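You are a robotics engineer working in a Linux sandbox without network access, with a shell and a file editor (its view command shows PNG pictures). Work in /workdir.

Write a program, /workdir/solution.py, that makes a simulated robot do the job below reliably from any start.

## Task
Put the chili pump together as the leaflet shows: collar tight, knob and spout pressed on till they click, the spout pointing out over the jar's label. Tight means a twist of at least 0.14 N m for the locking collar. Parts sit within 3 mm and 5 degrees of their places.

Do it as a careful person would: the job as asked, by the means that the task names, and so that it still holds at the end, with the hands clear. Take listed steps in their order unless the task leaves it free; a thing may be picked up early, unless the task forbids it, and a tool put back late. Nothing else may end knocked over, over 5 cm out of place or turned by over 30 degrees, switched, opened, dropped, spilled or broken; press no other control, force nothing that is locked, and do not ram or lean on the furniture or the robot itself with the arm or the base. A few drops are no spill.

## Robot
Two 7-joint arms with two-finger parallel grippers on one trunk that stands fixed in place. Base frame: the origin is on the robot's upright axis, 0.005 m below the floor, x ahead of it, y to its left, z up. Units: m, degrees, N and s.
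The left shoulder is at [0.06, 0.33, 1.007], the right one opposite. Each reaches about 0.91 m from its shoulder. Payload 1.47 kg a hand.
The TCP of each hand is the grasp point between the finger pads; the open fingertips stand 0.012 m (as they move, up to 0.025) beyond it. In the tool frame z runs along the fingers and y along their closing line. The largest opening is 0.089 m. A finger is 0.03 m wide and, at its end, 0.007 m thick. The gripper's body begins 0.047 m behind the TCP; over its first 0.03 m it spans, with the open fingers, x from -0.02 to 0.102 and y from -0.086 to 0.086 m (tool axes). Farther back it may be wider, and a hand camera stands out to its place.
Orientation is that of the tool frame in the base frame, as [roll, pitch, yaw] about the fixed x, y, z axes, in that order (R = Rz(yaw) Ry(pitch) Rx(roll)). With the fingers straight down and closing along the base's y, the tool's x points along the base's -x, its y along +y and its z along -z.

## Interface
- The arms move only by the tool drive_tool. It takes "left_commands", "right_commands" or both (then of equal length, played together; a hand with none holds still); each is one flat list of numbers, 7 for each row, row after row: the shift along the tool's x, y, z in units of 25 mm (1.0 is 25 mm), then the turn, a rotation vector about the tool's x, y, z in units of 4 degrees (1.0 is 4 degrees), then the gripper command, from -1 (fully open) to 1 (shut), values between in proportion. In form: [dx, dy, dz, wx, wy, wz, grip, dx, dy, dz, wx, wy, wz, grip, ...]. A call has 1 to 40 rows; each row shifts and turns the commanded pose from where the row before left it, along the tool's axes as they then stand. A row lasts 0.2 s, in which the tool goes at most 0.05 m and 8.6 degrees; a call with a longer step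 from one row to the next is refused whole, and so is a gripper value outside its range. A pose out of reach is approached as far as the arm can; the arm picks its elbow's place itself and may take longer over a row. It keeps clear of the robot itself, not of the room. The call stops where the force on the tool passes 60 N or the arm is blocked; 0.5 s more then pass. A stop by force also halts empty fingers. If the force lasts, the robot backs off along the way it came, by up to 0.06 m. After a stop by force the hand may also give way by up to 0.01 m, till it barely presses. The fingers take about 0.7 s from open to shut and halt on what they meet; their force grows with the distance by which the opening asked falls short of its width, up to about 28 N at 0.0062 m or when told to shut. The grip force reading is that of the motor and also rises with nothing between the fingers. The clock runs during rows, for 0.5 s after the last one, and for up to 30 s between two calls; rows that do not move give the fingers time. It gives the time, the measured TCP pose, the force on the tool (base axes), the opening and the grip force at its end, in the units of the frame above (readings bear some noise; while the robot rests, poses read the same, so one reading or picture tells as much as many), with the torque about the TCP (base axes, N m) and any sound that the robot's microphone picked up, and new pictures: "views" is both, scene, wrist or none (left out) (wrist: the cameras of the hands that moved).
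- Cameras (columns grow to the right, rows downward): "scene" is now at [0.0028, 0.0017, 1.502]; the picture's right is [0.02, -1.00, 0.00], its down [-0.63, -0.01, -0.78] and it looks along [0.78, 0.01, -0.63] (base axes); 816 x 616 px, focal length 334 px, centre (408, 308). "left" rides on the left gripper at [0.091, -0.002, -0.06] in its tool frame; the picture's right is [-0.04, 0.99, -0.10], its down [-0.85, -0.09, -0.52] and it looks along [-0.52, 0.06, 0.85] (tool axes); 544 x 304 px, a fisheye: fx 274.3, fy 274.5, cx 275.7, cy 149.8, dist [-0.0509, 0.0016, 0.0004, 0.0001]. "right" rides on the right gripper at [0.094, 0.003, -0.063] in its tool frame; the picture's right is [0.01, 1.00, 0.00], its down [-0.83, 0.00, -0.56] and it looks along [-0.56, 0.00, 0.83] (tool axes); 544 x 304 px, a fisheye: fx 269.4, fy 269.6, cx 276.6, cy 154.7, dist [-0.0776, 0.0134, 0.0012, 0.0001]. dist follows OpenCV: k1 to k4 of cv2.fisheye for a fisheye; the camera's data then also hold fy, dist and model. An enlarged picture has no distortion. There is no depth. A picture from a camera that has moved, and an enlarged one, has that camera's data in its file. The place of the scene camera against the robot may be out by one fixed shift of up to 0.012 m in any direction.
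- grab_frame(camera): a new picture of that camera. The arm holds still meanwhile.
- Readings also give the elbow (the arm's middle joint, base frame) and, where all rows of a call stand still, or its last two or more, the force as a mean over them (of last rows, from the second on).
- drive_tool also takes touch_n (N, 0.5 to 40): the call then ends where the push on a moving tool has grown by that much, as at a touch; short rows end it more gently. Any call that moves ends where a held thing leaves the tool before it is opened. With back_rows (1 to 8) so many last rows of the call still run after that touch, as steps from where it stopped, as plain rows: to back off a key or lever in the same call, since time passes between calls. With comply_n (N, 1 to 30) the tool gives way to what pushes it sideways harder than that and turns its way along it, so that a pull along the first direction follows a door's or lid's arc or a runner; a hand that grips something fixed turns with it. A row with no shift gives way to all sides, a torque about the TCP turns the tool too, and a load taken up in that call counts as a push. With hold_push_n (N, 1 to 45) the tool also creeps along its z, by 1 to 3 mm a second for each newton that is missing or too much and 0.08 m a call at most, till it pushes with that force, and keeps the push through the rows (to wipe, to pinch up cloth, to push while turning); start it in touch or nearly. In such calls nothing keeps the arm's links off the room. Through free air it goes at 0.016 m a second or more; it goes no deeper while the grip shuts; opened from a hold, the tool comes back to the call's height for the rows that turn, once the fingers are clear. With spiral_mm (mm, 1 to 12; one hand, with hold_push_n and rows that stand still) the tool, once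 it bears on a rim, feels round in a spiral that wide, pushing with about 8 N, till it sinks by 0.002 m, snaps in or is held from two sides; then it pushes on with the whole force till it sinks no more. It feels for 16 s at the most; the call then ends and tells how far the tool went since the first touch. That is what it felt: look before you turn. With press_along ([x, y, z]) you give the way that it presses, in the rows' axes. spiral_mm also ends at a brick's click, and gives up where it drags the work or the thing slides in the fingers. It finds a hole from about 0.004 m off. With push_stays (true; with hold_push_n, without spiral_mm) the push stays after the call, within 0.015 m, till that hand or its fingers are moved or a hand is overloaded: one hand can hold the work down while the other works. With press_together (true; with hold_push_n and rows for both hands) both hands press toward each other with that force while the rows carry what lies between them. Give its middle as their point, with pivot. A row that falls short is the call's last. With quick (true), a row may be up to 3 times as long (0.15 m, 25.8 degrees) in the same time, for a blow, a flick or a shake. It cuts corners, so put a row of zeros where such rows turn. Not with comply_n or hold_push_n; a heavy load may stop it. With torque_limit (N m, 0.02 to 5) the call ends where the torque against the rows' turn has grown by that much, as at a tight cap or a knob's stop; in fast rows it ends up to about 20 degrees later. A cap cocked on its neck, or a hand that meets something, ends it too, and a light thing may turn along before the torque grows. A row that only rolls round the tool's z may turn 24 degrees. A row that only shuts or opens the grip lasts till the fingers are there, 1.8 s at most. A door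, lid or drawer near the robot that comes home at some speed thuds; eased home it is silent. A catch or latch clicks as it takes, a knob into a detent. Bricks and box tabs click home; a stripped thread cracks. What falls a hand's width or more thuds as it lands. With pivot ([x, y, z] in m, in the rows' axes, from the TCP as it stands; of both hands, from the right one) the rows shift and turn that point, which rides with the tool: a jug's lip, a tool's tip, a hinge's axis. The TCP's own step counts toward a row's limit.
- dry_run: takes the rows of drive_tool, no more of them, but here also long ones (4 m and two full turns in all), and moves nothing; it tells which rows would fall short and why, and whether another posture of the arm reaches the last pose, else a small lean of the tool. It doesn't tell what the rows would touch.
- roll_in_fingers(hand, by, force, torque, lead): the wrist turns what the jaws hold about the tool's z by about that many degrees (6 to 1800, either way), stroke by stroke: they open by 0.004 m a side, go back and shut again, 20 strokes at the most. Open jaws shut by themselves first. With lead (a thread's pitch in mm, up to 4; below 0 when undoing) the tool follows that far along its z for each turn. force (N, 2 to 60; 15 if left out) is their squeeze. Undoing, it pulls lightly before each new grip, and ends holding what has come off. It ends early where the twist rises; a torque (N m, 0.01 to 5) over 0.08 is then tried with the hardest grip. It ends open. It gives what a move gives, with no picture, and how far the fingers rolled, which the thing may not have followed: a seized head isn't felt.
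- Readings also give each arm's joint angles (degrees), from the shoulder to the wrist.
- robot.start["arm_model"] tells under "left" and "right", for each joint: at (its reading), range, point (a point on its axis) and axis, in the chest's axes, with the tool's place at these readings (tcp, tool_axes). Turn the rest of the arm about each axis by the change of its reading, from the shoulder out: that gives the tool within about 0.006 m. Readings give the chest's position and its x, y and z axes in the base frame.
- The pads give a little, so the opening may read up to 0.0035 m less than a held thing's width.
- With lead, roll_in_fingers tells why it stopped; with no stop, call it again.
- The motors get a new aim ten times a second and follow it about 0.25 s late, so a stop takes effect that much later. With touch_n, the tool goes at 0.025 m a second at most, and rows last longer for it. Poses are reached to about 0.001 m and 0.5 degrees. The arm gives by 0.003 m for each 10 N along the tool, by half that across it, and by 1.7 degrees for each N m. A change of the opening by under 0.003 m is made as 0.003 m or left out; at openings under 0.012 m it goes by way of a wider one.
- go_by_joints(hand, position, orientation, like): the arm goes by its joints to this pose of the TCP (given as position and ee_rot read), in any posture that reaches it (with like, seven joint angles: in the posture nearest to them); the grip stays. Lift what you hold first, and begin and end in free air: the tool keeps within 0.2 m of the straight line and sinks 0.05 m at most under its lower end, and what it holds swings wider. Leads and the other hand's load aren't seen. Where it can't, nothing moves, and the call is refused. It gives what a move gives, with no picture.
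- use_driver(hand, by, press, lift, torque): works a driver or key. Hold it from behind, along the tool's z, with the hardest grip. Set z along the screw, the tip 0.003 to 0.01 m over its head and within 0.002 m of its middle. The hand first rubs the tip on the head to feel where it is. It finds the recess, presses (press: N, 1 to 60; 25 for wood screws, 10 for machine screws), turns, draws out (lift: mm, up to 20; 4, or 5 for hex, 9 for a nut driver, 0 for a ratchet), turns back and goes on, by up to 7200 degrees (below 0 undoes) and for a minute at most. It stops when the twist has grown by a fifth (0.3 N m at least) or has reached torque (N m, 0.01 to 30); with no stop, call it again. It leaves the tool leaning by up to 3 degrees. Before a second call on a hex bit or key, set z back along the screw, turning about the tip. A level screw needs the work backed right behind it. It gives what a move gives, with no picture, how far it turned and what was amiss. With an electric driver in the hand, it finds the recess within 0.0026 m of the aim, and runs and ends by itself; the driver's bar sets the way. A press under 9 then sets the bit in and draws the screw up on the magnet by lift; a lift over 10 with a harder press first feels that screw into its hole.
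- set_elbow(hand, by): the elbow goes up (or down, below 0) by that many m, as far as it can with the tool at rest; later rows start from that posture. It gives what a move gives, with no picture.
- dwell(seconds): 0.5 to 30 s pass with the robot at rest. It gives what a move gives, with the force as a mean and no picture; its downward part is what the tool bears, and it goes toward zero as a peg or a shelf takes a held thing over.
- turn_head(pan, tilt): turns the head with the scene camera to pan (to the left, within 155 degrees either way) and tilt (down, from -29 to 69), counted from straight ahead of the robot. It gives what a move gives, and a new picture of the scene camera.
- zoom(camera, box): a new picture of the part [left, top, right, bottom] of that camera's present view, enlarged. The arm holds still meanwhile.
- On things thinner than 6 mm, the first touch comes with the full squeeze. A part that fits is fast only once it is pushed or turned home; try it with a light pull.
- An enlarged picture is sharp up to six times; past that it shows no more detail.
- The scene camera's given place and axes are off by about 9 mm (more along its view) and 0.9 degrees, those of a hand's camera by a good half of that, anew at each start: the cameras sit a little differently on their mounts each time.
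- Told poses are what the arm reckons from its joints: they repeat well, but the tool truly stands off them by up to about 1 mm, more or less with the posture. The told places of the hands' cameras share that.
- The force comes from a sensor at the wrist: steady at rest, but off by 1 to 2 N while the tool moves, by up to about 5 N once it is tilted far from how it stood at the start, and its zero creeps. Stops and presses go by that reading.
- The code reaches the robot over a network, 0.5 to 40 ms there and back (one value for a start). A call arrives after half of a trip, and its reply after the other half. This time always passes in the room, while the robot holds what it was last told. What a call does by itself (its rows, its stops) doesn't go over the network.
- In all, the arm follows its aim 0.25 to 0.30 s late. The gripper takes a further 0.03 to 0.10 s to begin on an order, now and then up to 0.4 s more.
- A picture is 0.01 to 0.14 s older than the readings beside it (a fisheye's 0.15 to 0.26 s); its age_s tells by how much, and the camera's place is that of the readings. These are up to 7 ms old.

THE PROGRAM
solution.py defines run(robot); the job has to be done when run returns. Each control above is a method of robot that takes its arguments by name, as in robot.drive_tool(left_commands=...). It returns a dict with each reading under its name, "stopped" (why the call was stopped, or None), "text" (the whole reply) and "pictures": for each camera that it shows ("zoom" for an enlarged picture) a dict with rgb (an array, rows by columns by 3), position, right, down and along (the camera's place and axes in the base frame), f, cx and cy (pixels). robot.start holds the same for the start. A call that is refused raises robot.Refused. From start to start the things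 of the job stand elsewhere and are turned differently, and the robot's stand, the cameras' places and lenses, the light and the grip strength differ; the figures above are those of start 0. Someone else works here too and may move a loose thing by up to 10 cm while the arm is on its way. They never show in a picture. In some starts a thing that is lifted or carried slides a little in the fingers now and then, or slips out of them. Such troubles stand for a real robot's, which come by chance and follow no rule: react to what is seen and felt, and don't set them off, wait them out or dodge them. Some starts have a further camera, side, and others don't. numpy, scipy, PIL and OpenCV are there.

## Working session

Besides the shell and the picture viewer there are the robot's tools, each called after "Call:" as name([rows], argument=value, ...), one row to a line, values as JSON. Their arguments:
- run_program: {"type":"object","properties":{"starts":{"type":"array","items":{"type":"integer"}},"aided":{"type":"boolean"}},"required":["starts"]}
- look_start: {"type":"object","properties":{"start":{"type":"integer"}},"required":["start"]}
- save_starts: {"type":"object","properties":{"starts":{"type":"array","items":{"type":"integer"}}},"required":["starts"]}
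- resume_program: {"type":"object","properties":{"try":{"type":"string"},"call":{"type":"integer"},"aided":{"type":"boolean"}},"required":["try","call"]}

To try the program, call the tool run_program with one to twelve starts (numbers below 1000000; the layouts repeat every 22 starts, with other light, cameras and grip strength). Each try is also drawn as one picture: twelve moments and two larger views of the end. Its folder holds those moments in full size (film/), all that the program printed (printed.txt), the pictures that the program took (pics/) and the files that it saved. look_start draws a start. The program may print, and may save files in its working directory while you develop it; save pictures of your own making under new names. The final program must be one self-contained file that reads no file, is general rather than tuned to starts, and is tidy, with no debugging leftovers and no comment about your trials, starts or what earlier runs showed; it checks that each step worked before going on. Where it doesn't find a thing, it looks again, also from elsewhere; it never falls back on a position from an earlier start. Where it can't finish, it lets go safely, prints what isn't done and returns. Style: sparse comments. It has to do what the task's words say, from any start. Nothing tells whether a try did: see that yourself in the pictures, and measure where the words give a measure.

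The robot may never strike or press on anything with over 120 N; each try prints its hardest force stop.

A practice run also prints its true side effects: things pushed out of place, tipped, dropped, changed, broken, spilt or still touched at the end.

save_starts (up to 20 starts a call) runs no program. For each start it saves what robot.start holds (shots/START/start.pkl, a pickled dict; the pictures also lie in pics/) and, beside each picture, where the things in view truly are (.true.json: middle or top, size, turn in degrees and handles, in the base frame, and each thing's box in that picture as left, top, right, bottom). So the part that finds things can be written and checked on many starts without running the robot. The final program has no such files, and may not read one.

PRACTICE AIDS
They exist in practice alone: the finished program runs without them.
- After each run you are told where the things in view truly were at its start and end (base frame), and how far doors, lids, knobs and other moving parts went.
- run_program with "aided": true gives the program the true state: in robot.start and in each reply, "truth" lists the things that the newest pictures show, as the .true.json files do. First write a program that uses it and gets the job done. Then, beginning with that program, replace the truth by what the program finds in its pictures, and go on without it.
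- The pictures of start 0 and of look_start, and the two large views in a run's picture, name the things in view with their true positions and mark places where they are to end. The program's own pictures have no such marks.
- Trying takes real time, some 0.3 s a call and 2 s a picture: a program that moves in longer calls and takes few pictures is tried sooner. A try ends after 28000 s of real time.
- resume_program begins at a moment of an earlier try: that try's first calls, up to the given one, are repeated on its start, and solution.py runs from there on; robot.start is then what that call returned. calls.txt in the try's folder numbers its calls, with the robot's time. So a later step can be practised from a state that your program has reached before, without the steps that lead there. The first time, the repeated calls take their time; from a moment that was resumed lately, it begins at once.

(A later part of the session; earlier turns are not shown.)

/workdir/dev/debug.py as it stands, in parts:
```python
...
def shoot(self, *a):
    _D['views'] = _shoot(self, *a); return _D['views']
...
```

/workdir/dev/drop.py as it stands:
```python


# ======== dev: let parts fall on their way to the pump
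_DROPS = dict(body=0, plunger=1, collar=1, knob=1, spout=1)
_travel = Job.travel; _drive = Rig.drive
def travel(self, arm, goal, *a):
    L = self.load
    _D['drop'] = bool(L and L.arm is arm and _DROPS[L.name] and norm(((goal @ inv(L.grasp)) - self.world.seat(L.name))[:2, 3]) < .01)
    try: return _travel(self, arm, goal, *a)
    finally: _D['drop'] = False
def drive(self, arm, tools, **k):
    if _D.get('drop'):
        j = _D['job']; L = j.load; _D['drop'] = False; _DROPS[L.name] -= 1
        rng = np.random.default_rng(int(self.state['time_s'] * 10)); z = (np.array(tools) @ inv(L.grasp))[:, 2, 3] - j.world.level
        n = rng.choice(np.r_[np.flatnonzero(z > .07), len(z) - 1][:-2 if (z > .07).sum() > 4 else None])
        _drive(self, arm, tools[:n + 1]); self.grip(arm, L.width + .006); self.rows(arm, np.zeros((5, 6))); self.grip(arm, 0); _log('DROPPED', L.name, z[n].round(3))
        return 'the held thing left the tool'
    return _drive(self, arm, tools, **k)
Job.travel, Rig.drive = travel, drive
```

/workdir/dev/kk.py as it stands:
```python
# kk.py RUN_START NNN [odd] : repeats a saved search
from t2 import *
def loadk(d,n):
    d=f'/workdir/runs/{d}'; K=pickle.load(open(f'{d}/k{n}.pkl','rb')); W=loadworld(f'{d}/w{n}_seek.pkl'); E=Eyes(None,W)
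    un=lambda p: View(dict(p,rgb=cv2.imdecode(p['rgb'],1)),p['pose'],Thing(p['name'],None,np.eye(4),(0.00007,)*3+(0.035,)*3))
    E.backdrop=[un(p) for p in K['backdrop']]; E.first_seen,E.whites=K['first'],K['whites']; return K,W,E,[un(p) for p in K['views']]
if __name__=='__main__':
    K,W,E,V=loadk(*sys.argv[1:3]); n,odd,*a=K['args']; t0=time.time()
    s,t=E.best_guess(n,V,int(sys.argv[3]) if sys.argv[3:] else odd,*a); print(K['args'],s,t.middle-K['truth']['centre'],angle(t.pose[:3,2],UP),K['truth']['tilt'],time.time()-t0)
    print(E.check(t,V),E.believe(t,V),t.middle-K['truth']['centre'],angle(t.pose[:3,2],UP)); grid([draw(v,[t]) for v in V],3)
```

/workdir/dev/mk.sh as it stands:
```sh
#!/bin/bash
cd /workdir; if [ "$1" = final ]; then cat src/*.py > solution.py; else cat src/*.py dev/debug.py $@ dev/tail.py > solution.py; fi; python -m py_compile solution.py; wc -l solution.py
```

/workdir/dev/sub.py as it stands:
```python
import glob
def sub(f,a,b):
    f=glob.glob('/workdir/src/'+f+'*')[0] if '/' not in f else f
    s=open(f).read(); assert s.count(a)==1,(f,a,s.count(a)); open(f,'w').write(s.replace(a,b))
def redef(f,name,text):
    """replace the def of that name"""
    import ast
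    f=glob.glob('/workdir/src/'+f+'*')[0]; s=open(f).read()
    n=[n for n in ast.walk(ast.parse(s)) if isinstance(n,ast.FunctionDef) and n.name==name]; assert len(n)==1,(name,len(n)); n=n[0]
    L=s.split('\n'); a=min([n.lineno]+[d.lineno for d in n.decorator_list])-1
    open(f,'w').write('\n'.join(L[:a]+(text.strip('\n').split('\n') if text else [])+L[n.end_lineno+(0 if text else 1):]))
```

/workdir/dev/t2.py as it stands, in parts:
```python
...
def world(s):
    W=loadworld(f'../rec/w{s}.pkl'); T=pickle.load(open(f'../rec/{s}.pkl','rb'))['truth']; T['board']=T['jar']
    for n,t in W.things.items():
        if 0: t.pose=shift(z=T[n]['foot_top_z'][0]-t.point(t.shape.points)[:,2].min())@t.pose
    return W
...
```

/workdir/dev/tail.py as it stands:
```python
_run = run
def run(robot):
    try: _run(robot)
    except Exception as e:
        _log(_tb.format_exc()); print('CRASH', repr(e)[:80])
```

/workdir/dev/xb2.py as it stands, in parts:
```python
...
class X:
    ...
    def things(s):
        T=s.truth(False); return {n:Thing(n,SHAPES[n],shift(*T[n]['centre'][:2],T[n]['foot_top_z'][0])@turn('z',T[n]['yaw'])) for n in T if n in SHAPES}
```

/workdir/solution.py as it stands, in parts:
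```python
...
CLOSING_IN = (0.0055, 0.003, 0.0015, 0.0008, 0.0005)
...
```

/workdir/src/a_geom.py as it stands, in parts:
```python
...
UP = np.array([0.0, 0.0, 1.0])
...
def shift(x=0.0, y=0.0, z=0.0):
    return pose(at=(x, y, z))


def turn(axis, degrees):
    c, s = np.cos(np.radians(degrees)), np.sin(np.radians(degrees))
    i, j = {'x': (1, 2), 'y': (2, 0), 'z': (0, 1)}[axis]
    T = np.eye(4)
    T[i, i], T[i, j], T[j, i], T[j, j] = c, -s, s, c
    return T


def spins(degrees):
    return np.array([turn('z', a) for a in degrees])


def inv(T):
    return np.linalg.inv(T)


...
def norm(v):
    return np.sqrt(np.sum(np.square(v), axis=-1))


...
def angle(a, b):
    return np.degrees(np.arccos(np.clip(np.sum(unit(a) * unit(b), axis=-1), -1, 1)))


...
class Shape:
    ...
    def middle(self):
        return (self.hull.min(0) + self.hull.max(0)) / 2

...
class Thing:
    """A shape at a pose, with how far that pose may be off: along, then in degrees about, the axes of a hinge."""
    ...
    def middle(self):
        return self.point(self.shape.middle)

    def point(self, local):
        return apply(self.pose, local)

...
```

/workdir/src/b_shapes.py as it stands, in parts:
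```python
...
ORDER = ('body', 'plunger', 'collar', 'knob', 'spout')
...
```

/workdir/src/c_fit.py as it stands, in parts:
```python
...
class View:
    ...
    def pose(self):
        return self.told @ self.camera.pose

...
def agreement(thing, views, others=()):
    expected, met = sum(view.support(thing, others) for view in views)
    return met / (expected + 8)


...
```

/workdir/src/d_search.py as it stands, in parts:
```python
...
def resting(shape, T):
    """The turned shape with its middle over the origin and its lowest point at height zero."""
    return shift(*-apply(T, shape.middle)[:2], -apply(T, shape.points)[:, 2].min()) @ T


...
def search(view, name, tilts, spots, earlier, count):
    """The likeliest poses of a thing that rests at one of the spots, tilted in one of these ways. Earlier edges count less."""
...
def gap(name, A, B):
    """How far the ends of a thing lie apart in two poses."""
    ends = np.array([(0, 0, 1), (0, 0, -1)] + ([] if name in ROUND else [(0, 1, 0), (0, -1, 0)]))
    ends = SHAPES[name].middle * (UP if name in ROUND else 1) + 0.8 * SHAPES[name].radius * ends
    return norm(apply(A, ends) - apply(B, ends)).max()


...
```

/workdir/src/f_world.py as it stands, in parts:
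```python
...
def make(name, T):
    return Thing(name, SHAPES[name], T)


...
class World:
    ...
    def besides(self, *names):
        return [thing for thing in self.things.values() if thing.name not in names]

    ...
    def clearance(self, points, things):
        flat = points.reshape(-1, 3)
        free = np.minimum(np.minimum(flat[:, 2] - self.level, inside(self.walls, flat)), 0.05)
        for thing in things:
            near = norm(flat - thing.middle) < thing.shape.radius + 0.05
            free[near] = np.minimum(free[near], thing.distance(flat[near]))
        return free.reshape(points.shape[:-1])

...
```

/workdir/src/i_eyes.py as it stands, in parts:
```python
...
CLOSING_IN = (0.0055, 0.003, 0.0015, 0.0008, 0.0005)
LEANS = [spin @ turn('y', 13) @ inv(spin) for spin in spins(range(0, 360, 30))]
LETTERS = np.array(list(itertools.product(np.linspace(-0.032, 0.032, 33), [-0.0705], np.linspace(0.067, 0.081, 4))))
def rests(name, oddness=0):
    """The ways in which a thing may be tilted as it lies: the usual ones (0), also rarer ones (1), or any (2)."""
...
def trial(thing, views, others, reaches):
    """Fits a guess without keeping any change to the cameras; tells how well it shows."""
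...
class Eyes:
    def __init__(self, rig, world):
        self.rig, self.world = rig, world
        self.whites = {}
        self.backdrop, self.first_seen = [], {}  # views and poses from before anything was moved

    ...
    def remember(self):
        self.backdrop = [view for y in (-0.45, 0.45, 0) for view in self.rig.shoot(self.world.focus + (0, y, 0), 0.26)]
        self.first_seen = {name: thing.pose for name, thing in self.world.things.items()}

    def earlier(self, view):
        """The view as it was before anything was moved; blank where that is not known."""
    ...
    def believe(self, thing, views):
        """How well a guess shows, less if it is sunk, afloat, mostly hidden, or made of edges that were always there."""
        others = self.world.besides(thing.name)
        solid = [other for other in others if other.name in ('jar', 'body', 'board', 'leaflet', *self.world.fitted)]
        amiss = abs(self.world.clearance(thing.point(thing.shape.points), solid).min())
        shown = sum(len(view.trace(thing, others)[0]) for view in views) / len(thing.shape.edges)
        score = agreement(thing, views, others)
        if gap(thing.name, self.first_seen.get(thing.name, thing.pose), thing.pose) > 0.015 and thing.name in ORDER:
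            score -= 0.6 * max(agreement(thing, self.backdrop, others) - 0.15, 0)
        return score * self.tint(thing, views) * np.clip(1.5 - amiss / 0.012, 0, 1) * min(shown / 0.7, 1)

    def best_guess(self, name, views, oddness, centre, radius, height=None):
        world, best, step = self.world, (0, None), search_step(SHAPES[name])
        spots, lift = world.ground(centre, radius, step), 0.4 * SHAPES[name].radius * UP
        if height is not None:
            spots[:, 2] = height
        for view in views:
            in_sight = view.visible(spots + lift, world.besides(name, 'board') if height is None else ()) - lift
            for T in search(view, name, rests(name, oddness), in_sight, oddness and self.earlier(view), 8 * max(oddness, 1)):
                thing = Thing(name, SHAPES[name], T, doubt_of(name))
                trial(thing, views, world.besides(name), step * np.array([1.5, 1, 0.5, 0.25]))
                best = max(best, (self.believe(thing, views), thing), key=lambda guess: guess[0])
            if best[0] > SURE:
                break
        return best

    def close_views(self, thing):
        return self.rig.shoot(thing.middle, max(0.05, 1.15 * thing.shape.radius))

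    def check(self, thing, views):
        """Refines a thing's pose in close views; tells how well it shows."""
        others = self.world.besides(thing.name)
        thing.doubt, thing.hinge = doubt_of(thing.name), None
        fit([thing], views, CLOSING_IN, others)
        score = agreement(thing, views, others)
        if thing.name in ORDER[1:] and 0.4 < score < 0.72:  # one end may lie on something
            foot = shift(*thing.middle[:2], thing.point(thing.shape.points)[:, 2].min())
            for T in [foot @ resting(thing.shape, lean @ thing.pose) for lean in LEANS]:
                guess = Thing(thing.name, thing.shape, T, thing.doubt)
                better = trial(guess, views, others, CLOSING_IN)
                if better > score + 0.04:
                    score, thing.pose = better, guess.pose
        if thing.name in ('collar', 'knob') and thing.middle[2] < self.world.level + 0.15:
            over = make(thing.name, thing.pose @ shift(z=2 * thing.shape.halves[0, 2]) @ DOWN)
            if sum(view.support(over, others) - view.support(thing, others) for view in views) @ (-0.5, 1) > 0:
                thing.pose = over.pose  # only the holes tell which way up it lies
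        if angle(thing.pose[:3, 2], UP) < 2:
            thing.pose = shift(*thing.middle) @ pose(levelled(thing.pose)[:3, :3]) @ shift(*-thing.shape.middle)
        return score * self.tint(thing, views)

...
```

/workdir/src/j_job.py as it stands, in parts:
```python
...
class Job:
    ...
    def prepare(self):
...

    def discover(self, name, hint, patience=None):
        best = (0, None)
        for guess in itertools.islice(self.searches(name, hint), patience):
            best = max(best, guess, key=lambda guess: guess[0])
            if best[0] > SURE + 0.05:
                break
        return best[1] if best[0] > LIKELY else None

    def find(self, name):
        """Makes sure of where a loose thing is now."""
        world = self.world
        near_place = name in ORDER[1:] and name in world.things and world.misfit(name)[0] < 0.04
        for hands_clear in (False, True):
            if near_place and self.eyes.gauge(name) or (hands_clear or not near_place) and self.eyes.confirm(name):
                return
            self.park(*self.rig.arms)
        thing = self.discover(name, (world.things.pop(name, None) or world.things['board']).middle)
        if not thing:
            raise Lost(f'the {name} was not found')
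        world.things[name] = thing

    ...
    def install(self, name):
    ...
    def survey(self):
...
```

```bash
cd /workdir/dev; cat > /tmp/a.py <<'EOF'
import sys; sys.path.insert(0,'/workdir/dev')
from kk import *
K,W,E,V=loadk('043_start108','079'); n,odd,*a=K['args']; s,t=E.best_guess(n,V,0,*a); print(K['truth'])
foot = shift(*t.middle[:2], t.point(t.shape.points)[:, 2].min())
for deg in (13,22):
  o=[]
  for spin in spins(range(0,360,30)):
    g=Thing(n,t.shape,foot@resting(t.shape,spin@turn('y',deg)@inv(spin)@t.pose),t.doubt); a0=angle(g.pose[:3,2],UP); sc=trial(g,V,W.besides(n),CLOSING_IN); o.append(f'{a0:.0f}>{angle(g.pose[:3,2],UP):.0f}:{sc:.2f}')
  print(*o)
s,t=E.best_guess(n,V,1,*a); print(s,angle(t.pose[:3,2],UP),t.middle-K['truth']['centre'])
E.backdrop=[];E.first_seen={}; s,t=E.best_guess(n,V,1,*a); print(s,angle(t.pose[:3,2],UP),t.middle-K['truth']['centre'])
EOF
python /tmp/a.py
```

```text
{'name': 'pump spout', 'centre': [0.761, -0.346, 0.755], 'size': [0.022, 0.082, 0.063], 'yaw': -90.0, 'tilt': 114, 'foot_top_z': [0.73, 0.781]}
91>100:0.51 85>92:0.60 81>92:0.61 80>92:0.61 82>92:0.58 88>92:0.59 94>92:0.59 100>92:0.60 105>93:0.60 105>96:0.56 103>105:0.56 97>104:0.55
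90>112:0.67 79>98:0.50 72>92:0.61 71>77:0.28 75>90:0.39 84>93:0.51 95>94:0.51 106>93:0.60 113>113:0.52 114>112:0.67 110>112:0.68 101>112:0.67
0.246710036720613 114.24687859758605 [-0.248   0.0477  0.009 ]
0.6178933392773878 92.58714042706112 [ 0.0006  0.0017 -0.0098]
```

```bash
cd /workdir; cat > /tmp/e.py <<'EOF'
import sys; sys.path.insert(0,'/workdir/dev')
from sub import *
sub('i_', "for T in [foot @ resting(thing.shape, lean @ thing.pose) for lean in LEANS]:", "for T in [foot @ resting(thing.shape, lean @ thing.pose) for lean in (*LEANS[::2], *LEANS @ LEANS)]:")
sub('i_', "LEANS = [spin @ turn('y', 13) @ inv(spin) for spin in spins(range(0, 360, 30))]", "LEANS = spins(range(0, 360, 30)) @ turn('y', 12) @ spins(range(0, -360, -30))")
sub('i_', "thing.pose), thing.pose) > 0.015 and", "thing.pose), thing.pose) > 0.025 and")
sub('i_', """            for T in search(view, name, rests(name, oddness), in_sight, oddness and self.earlier(view), 8 * max(oddness, 1)):
""", """            earlier = oddness and name in self.first_seen and self.earlier(view)
            for T in search(view, name, rests(name, oddness), in_sight, earlier, 8 * max(oddness, 1)):
""")
sub('i_', "self.first_seen = {name: thing.pose for name, thing in self.world.things.items()}", "self.first_seen = {name: thing.pose for name, thing in self.world.things.items() if name in ORDER}")
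sub('i_', " > 0.025 and thing.name in ORDER:", " > 0.025:")
redef('i_', 'seek', '''
    def judge(self, thing):
        views = self.close_views(thing)
        self.check(thing, views)
        return self.believe(thing, views), thing

    def seek(self, name, centre, radius, oddness, height=None):
        """Searches fresh pictures around a point; gives the score and the best guess."""
        score, thing = self.best_guess(name, self.rig.shoot(centre, radius), oddness, centre, 1.4 * radius, height)
        return self.judge(thing) if score > 0.33 else (0, None)
''')
sub('j_', """    def discover(self, name, hint, patience=None):
        best = (0, None)
""", """    def discover(self, name, hint, patience=None, best=(0, None)):
""")
sub('j_', """        thing = self.discover(name, (world.things.pop(name, None) or world.things['board']).middle)
""", """        last = world.things.pop(name, None)
        thing = self.discover(name, last.middle, best=self.eyes.judge(last)) if last else self.discover(name, world.focus)
""")
sub('j_', "thing = self.discover(name, last.middle, best=self.eyes.judge(last)) if last", "thing = self.discover(name, last.middle, None, self.eyes.judge(last)) if last")
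open('/workdir/dev/dropb.py','w').write('''
_DROPS.update(body=1)
def _assemble(self):
    self.prepare(); self.survey(); self.install('body')
Job.assemble = _assemble
''')
sub('/workdir/dev/drop.py', "np.flatnonzero(z > .07), len(z) - 1][:-2 if (z > .07).sum() > 4 else None]", "np.flatnonzero(z > .05), len(z) - 1][:-3 if (z > .05).sum() > 4 else None]")
EOF
python /tmp/e.py; cd dev; python kk.py 043_start108 079; cd ..; dev/mk.sh dev/drop.py dev/dropb.py
```

```text
('spout', 0, array([ 0.7612, -0.3435,  0.7399]), np.float64(0.3810293849690024), None) 0.6178933392773878 [ 0.0006  0.0017 -0.0098] 92.58714042706112 114 1.910661220550537
0.6775970732439376 0.4046304625446834 [-0.0003 -0.     -0.0019] 112.43356486670965
2352 solution.py
```

```bash
cd /workdir/dev; cat > /tmp/a.py <<'EOF'
import sys; sys.path.insert(0,'/workdir/dev')
from kk import *
K,W,E,V=loadk('043_start108','079'); n,odd,*a=K['args']; s,t=E.best_guess(n,V,0,*a); E.check(t,V)
print(gap(n,E.first_seen[n],t.pose),agreement(t,E.backdrop,W.besides(n)),W.clearance(t.point(t.shape.points),W.besides(n)).min(),t.shape.radius,t.shape.middle)
EOF
python /tmp/a.py
```

```text
0.029935546555671596 0.5764357102061525 -0.0016323126408699373 0.05108192320321514 [ 0.     -0.0299  0.0306]
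```

```bash
cd /workdir; cat > /tmp/e.py <<'EOF'
import sys; sys.path.insert(0,'/workdir/dev')
from sub import *
sub('i_', "if gap(thing.name, self.first_seen.get(thing.name, thing.pose), thing.pose) > 0.025:", "if norm(self.first_seen.get(thing.name, thing.middle) - thing.middle) > 0.02:")
sub('i_', "self.first_seen = {name: thing.pose for", "self.first_seen = {name: thing.middle for")
sub('i_', "# views and poses from", "# views and places from")
sub('/workdir/dev/kk.py', "E.first_seen,E.whites=K['first'],", "E.first_seen,E.whites={n:T if T.ndim==1 else make(n,T).middle for n,T in K['first'].items()},")
EOF
python /tmp/e.py; dev/mk.sh dev/drop.py dev/dropb.py
```

```text
2352 solution.py
```

Call:
run_program(starts=[116,117,118,119,120,121,122,123,124,125,126,127], aided=true)

```text
start 116: the program ran to its end; ended at 1508 s after 336 calls; force stops 0; side effects: chili body on the floor; chili body is still touched; picture: runs/044_start116/film.png
truly, at the start (base frame, m): pump jar middle [0.659, 0.2, 0.801], turned -153.0 degrees; pump body middle [0.646, -0.005, 0.829], turned 105.0 degrees; pump plunger middle [0.695, -0.071, 0.798], turned 125.0 degrees; locking collar middle [0.73, -0.124, 0.758], turned 29.0 degrees; plunger knob middle [0.523, -0.188, 0.75], turned 76.0 degrees; pump spout middle [0.649, -0.153, 0.757], turned -33.0 degrees; pump parts board middle [0.65, -0.05, 0.756], turned -91.0 degrees
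truly, at the end (base frame, m): pump jar middle [0.66, 0.2, 0.801], turned -153.0 degrees; pump body middle [0.209, -0.035, 0.102], turned 133.0 degrees; pump plunger middle [0.695, -0.071, 0.798], turned 125.0 degrees; locking collar middle [0.73, -0.124, 0.758], turned 29.0 degrees; plunger knob middle [0.523, -0.188, 0.75], turned 76.0 degrees; pump spout middle [0.649, -0.153, 0.757], turned -33.0 degrees
Stopped: the body was not found.
Not done: body, plunger, collar, knob, spout.

start 117: the program ran to its end; ended at 332 s after 228 calls; force stops 0; side effects: none; picture: runs/044_start117/film.png
truly, at the start (base frame, m): pump jar middle [0.638, 0.122, 0.805], turned -135.0 degrees; pump body middle [0.616, -0.068, 0.833], turned 103.0 degrees; pump plunger middle [0.684, -0.142, 0.802], turned 7.0 degrees; locking collar middle [0.738, -0.136, 0.759], turned -7.0 degrees; plunger knob middle [0.601, -0.193, 0.764], turned -100.0 degrees; pump spout middle [0.731, -0.229, 0.755], turned -22.0 degrees
truly, at the end (base frame, m): pump jar middle [0.638, 0.122, 0.805], turned -135.0 degrees; pump body middle [0.638, 0.122, 0.84], turned -134.0 degrees; pump plunger middle [0.679, -0.153, 0.805], turned 1.0 degrees; locking collar middle [0.762, -0.147, 0.752], turned -4.0 degrees; plunger knob middle [0.601, -0.194, 0.764], turned -100.0 degrees; pump spout middle [0.731, -0.233, 0.754], turned -37.0 degrees
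Not done: plunger, collar, knob, spout.

start 118: the program ran to its end; ended at 249 s after 213 calls; force stops 0; side effects: none; picture: runs/044_start118/film.png
truly, at the start (base frame, m): pump jar middle [0.527, 0.41, 0.807], turned -163.0 degrees; pump body middle [0.571, 0.249, 0.836], turned -74.0 degrees; pump plunger middle [0.645, 0.158, 0.805], turned -151.0 degrees; locking collar middle [0.722, 0.125, 0.759], turned 45.0 degrees; plunger knob middle [0.626, 0.104, 0.766], turned -1.0 degrees; pump spout middle [0.695, 0.026, 0.753], turned 98.0 degrees; pump parts board middle [0.597, 0.166, 0.762], turned -76.0 degrees; pump leaflet middle [0.753, 0.601, 0.877], turned -93.0 degrees
truly, at the end (base frame, m): pump jar middle [0.527, 0.41, 0.807], turned -163.0 degrees; pump body middle [0.526, 0.41, 0.843], turned -163.0 degrees; pump plunger middle [0.645, 0.158, 0.805], turned -151.0 degrees; locking collar middle [0.722, 0.125, 0.759], turned 45.0 degrees; plunger knob middle [0.626, 0.104, 0.766], turned -1.0 degrees; pump spout middle [0.695, 0.026, 0.753], turned 98.0 degrees
Not done: plunger, collar, knob, spout.

start 119: the program ran to its end; ended at 312 s after 250 calls; force stops 0; side effects: none; picture: runs/044_start119/film.png
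truly, at the start (base frame, m): pump jar middle [0.727, 0.158, 0.797], turned -60.0 degrees; pump body middle [0.702, -0.05, 0.826], turned 84.0 degrees; pump plunger middle [0.746, -0.142, 0.795], turned 91.0 degrees; locking collar middle [0.657, -0.154, 0.754], turned -63.0 degrees; plunger knob middle [0.58, -0.232, 0.746], turned -54.0 degrees; pump spout middle [0.692, -0.306, 0.743], turned -151.0 degrees; pump parts board middle [0.704, -0.116, 0.752], turned -98.0 degrees
truly, at the end (base frame, m): pump jar middle [0.727, 0.158, 0.797], turned -60.0 degrees; pump body middle [0.726, 0.158, 0.833], turned -60.0 degrees; pump plunger middle [0.746, -0.142, 0.795], turned 91.0 degrees; locking collar middle [0.657, -0.154, 0.754], turned -63.0 degrees; plunger knob middle [0.58, -0.232, 0.746], turned -54.0 degrees; pump spout middle [0.692, -0.306, 0.743], turned -151.0 degrees
Not done: plunger, collar, knob, spout.

start 120: the program ran to its end; ended at 343 s after 233 calls; force stops 0; side effects: none; picture: runs/044_start120/film.png
truly, at the start (base frame, m): pump jar middle [0.692, 0.163, 0.807], turned 66.0 degrees; pump body middle [0.714, -0.018, 0.835], turned -27.0 degrees; pump plunger middle [0.717, -0.138, 0.804], turned -107.0 degrees; locking collar middle [0.58, -0.029, 0.764], turned -4.0 degrees; plunger knob middle [0.616, -0.165, 0.766], turned -54.0 degrees; pump spout middle [0.709, -0.256, 0.759], turned -64.0 degrees
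truly, at the end (base frame, m): pump jar middle [0.685, 0.149, 0.807], turned 69.0 degrees; pump body middle [0.684, 0.149, 0.842], turned 70.0 degrees; pump plunger middle [0.716, -0.138, 0.804], turned -107.0 degrees; locking collar middle [0.58, -0.029, 0.764], turned -4.0 degrees; plunger knob middle [0.616, -0.165, 0.766], turned -54.0 degrees; pump spout middle [0.708, -0.256, 0.758], turned -71.0 degrees
Not done: plunger, collar, knob, spout.

start 121: the program ran to its end; ended at 277 s after 221 calls; force stops 0; side effects: none; picture: runs/044_start121/film.png
truly, at the start (base frame, m): pump jar middle [0.625, 0.007, 0.797], turned -54.0 degrees; pump body middle [0.573, -0.175, 0.825], turned 75.0 degrees; pump plunger middle [0.602, -0.278, 0.794], turned 100.0 degrees; locking collar middle [0.476, -0.275, 0.754], turned -22.0 degrees; plunger knob middle [0.473, -0.342, 0.756], turned 34.0 degrees; pump spout middle [0.664, -0.391, 0.743], turned 15.0 degrees; pump parts board middle [0.561, -0.249, 0.752], turned -101.0 degrees
truly, at the end (base frame, m): pump jar middle [0.628, 0.01, 0.797], turned -54.0 degrees; pump body middle [0.627, 0.01, 0.832], turned -54.0 degrees; pump plunger middle [0.602, -0.278, 0.794], turned 100.0 degrees; locking collar middle [0.476, -0.275, 0.754], turned -22.0 degrees; plunger knob middle [0.473, -0.342, 0.756], turned 34.0 degrees; pump spout middle [0.664, -0.391, 0.743], turned 15.0 degrees
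Not done: plunger, collar, knob, spout.

start 122: the program ran to its end; ended at 260 s after 224 calls; force stops 0; side effects: none; picture: runs/044_start122/film.png
truly, at the start (base frame, m): pump jar middle [0.653, 0.182, 0.808], turned -117.0 degrees; pump body middle [0.616, -0.024, 0.837], turned 81.0 degrees; pump plunger middle [0.671, -0.123, 0.806], turned 18.0 degrees; locking collar middle [0.59, -0.161, 0.765], turned -81.0 degrees; plunger knob middle [0.74, -0.09, 0.757], turned -1.0 degrees; pump spout middle [0.749, -0.235, 0.754], turned -8.0 degrees; pump parts board middle [0.627, -0.102, 0.763], turned -91.0 degrees
truly, at the end (base frame, m): pump jar middle [0.655, 0.18, 0.808], turned -116.0 degrees; pump body middle [0.655, 0.179, 0.844], turned -116.0 degrees; pump plunger middle [0.671, -0.123, 0.806], turned 18.0 degrees; locking collar middle [0.59, -0.161, 0.765], turned -81.0 degrees; plunger knob middle [0.74, -0.09, 0.757], turned -1.0 degrees; pump spout middle [0.749, -0.235, 0.754], turned -8.0 degrees
Not done: plunger, collar, knob, spout.

start 123: the program ran to its end; ended at 468 s after 283 calls; force stops 0; side effects: none; picture: runs/044_start123/film.png
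truly, at the start (base frame, m): pump jar middle [0.614, 0.053, 0.797], turned 127.0 degrees; pump body middle [0.605, -0.096, 0.825], turned -87.0 degrees; pump plunger middle [0.659, -0.197, 0.794], turned 169.0 degrees; locking collar middle [0.705, -0.225, 0.754], turned -155.0 degrees; plunger knob middle [0.602, -0.188, 0.756], turned -48.0 degrees; pump spout middle [0.581, -0.354, 0.743], turned 170.0 degrees
truly, at the end (base frame, m): pump jar middle [0.614, 0.052, 0.797], turned 126.0 degrees; pump body middle [0.614, 0.053, 0.832], turned 126.0 degrees; pump plunger middle [0.659, -0.197, 0.794], turned 169.0 degrees; locking collar middle [0.705, -0.225, 0.754], turned -155.0 degrees; plunger knob middle [0.602, -0.188, 0.756], turned -48.0 degrees; pump spout middle [0.581, -0.354, 0.743], turned 170.0 degrees
Not done: plunger, collar, knob, spout.

start 124: the program ran to its end; ended at 1275 s after 750 calls; force stops 0; side effects: none; picture: runs/044_start124/film.png
truly, at the start (base frame, m): pump jar middle [0.752, 0.192, 0.807], turned 151.0 degrees; pump body middle [0.66, 0.024, 0.836], turned 83.0 degrees; pump plunger middle [0.678, -0.087, 0.805], turned 138.0 degrees; locking collar middle [0.602, -0.075, 0.764], turned -16.0 degrees; plunger knob middle [0.582, -0.129, 0.766], turned 107.0 degrees; pump spout middle [0.658, -0.164, 0.763], turned 124.0 degrees; pump parts board middle [0.637, -0.061, 0.762], turned -98.0 degrees
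truly, at the end (base frame, m): pump jar middle [0.778, 0.228, 0.807], turned 141.0 degrees; pump body middle [0.674, 0.121, 0.83], turned 140.0 degrees; pump plunger middle [0.678, -0.087, 0.805], turned 139.0 degrees; locking collar middle [0.602, -0.076, 0.764], turned -16.0 degrees; plunger knob middle [0.582, -0.13, 0.766], turned 107.0 degrees; pump spout middle [0.658, -0.165, 0.763], turned 124.0 degrees
Stopped: the label was not seen.
Not done: body, plunger, collar, knob, spout.

start 125: the program ran to its end; ended at 470 s after 288 calls; force stops 0; side effects: none; picture: runs/044_start125/film.png
truly, at the start (base frame, m): pump jar middle [0.665, 0.035, 0.806], turned 82.0 degrees; pump body middle [0.707, -0.176, 0.835], turned 10.0 degrees; pump plunger middle [0.738, -0.28, 0.804], turned 124.0 degrees; locking collar middle [0.629, -0.287, 0.763], turned -87.0 degrees; plunger knob middle [0.628, -0.355, 0.765], turned 173.0 degrees; pump spout middle [0.773, -0.383, 0.757], turned -64.0 degrees; pump parts board middle [0.701, -0.249, 0.761], turned -106.0 degrees
truly, at the end (base frame, m): pump jar middle [0.666, 0.035, 0.806], turned 82.0 degrees; pump body middle [0.666, 0.034, 0.842], turned 82.0 degrees; pump plunger middle [0.738, -0.28, 0.804], turned 124.0 degrees; locking collar middle [0.629, -0.287, 0.763], turned -87.0 degrees; plunger knob middle [0.628, -0.355, 0.765], turned 173.0 degrees; pump spout middle [0.773, -0.383, 0.757], turned -64.0 degrees
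Not done: plunger, collar, knob, spout.

start 126: the program ran to its end; ended at 228 s after 184 calls; force stops 0; side effects: none; picture: runs/044_start126/film.png
truly, at the start (base frame, m): pump jar middle [0.658, 0.128, 0.804], turned 70.0 degrees; pump body middle [0.664, -0.09, 0.832], turned 108.0 degrees; pump plunger middle [0.755, -0.165, 0.801], turned 8.0 degrees; locking collar middle [0.64, -0.242, 0.761], turned -79.0 degrees; plunger knob middle [0.729, -0.212, 0.763], turned 64.0 degrees; pump spout middle [0.833, -0.253, 0.755], turned -28.0 degrees; pump parts board middle [0.706, -0.161, 0.759], turned -71.0 degrees
truly, at the end (base frame, m): pump jar middle [0.657, 0.128, 0.804], turned 70.0 degrees; pump body middle [0.657, 0.128, 0.839], turned 70.0 degrees; pump plunger middle [0.755, -0.165, 0.801], turned 8.0 degrees; locking collar middle [0.64, -0.242, 0.761], turned -79.0 degrees; plunger knob middle [0.729, -0.212, 0.763], turned 64.0 degrees; pump spout middle [0.833, -0.253, 0.755], turned -28.0 degrees
Not done: plunger, collar, knob, spout.

start 127: the program ran to its end; ended at 206 s after 187 calls; force stops 0; side effects: none; picture: runs/044_start127/film.png
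truly, at the start (base frame, m): pump jar middle [0.659, 0.332, 0.799], turned 90.0 degrees; pump body middle [0.614, 0.148, 0.827], turned 148.0 degrees; pump plunger middle [0.664, 0.082, 0.796], turned -83.0 degrees; locking collar middle [0.529, 0.085, 0.756], turned 118.0 degrees; plunger knob middle [0.731, 0.161, 0.748], turned 10.0 degrees; pump spout middle [0.635, 0.003, 0.754], turned 17.0 degrees; pump parts board middle [0.617, 0.094, 0.753], turned -81.0 degrees; pump leaflet middle [0.807, 0.58, 0.869], turned -74.0 degrees
truly, at the end (base frame, m): pump jar middle [0.665, 0.338, 0.799], turned 94.0 degrees; pump body middle [0.665, 0.338, 0.834], turned 94.0 degrees; pump plunger middle [0.664, 0.082, 0.796], turned -83.0 degrees; locking collar middle [0.529, 0.085, 0.756], turned 118.0 degrees; plunger knob middle [0.731, 0.161, 0.748], turned 10.0 degrees; pump spout middle [0.635, 0.003, 0.754], turned 17.0 degrees
Not done: plunger, collar, knob, spout.
```

```bash
cd /workdir; ls; cat dev/mk.sh; cat dev/s.sh; cat dev/v.sh; wc -l src/*; ls -d */044* 2>/dev/null | head -20
```

```text
__pycache__
dev
pics
rec
runs
shots
solution.py
src
start0
view
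#!/bin/bash
cd /workdir; if [ "$1" = final ]; then cat src/*.py > solution.py; else cat src/*.py dev/debug.py $@ dev/tail.py > solution.py; fi; python -m py_compile solution.py; wc -l solution.py
#!/bin/bash
# s.sh RUN : short summary of each start of that run
for d in $(ls -d /workdir/runs/$1_start* | sort -V); do echo "== $(basename $d) $(tail -1 $d/printed.txt) adv=$(grep -c 'advance ->' $d/log.txt) wall=$(grep -o 'WALL [0-9.]*' $d/log.txt | sort | head -1)"; grep -E "TROUBLE|leant|thud|crack|NOWAY|Error|by force" $d/log.txt | sed -E 's/\. ([lr]) .* w [0-9.]+/\1/; s/  +/ /g' | cut -c1-150 | awk '{k=$0; sub(/^ *[0-9.]+/,"",k); if(c[k]++<2) print}' | head -${2:-8}; done
#!/bin/bash
# v.sh RUN START FROM TO : log lines between two robot times, shortened
awk -v a=$3 -v b=$4 '$1+0>=a && $1+0<=b' /workdir/runs/$1_start$2/log.txt | sed -E "s/ +/ /g; s/stopped in row//; s/\((left|right) hand\)//; s/np.float64//g; s/\('LIKE', array\(([^)]*)\), [^)]*\)/LIKE\1/; s/, /,/g; s/hold_push_n/hp/; s/'//g" | cut -c1-${5:-170}
   266 src/a_geom.py
   113 src/b_shapes.py
   142 src/c_fit.py
   102 src/d_search.py
   128 src/e_arm.py
   143 src/f_world.py
   330 src/g_plan.py
   148 src/h_rig.py
   272 src/i_eyes.py
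   591 src/j_job.py
  2235 total
runs/044_start116
runs/044_start117
runs/044_start118
runs/044_start119
runs/044_start120
runs/044_start121
runs/044_start122
runs/044_start123
runs/044_start124
runs/044_start125
runs/044_start126
runs/044_start127
```

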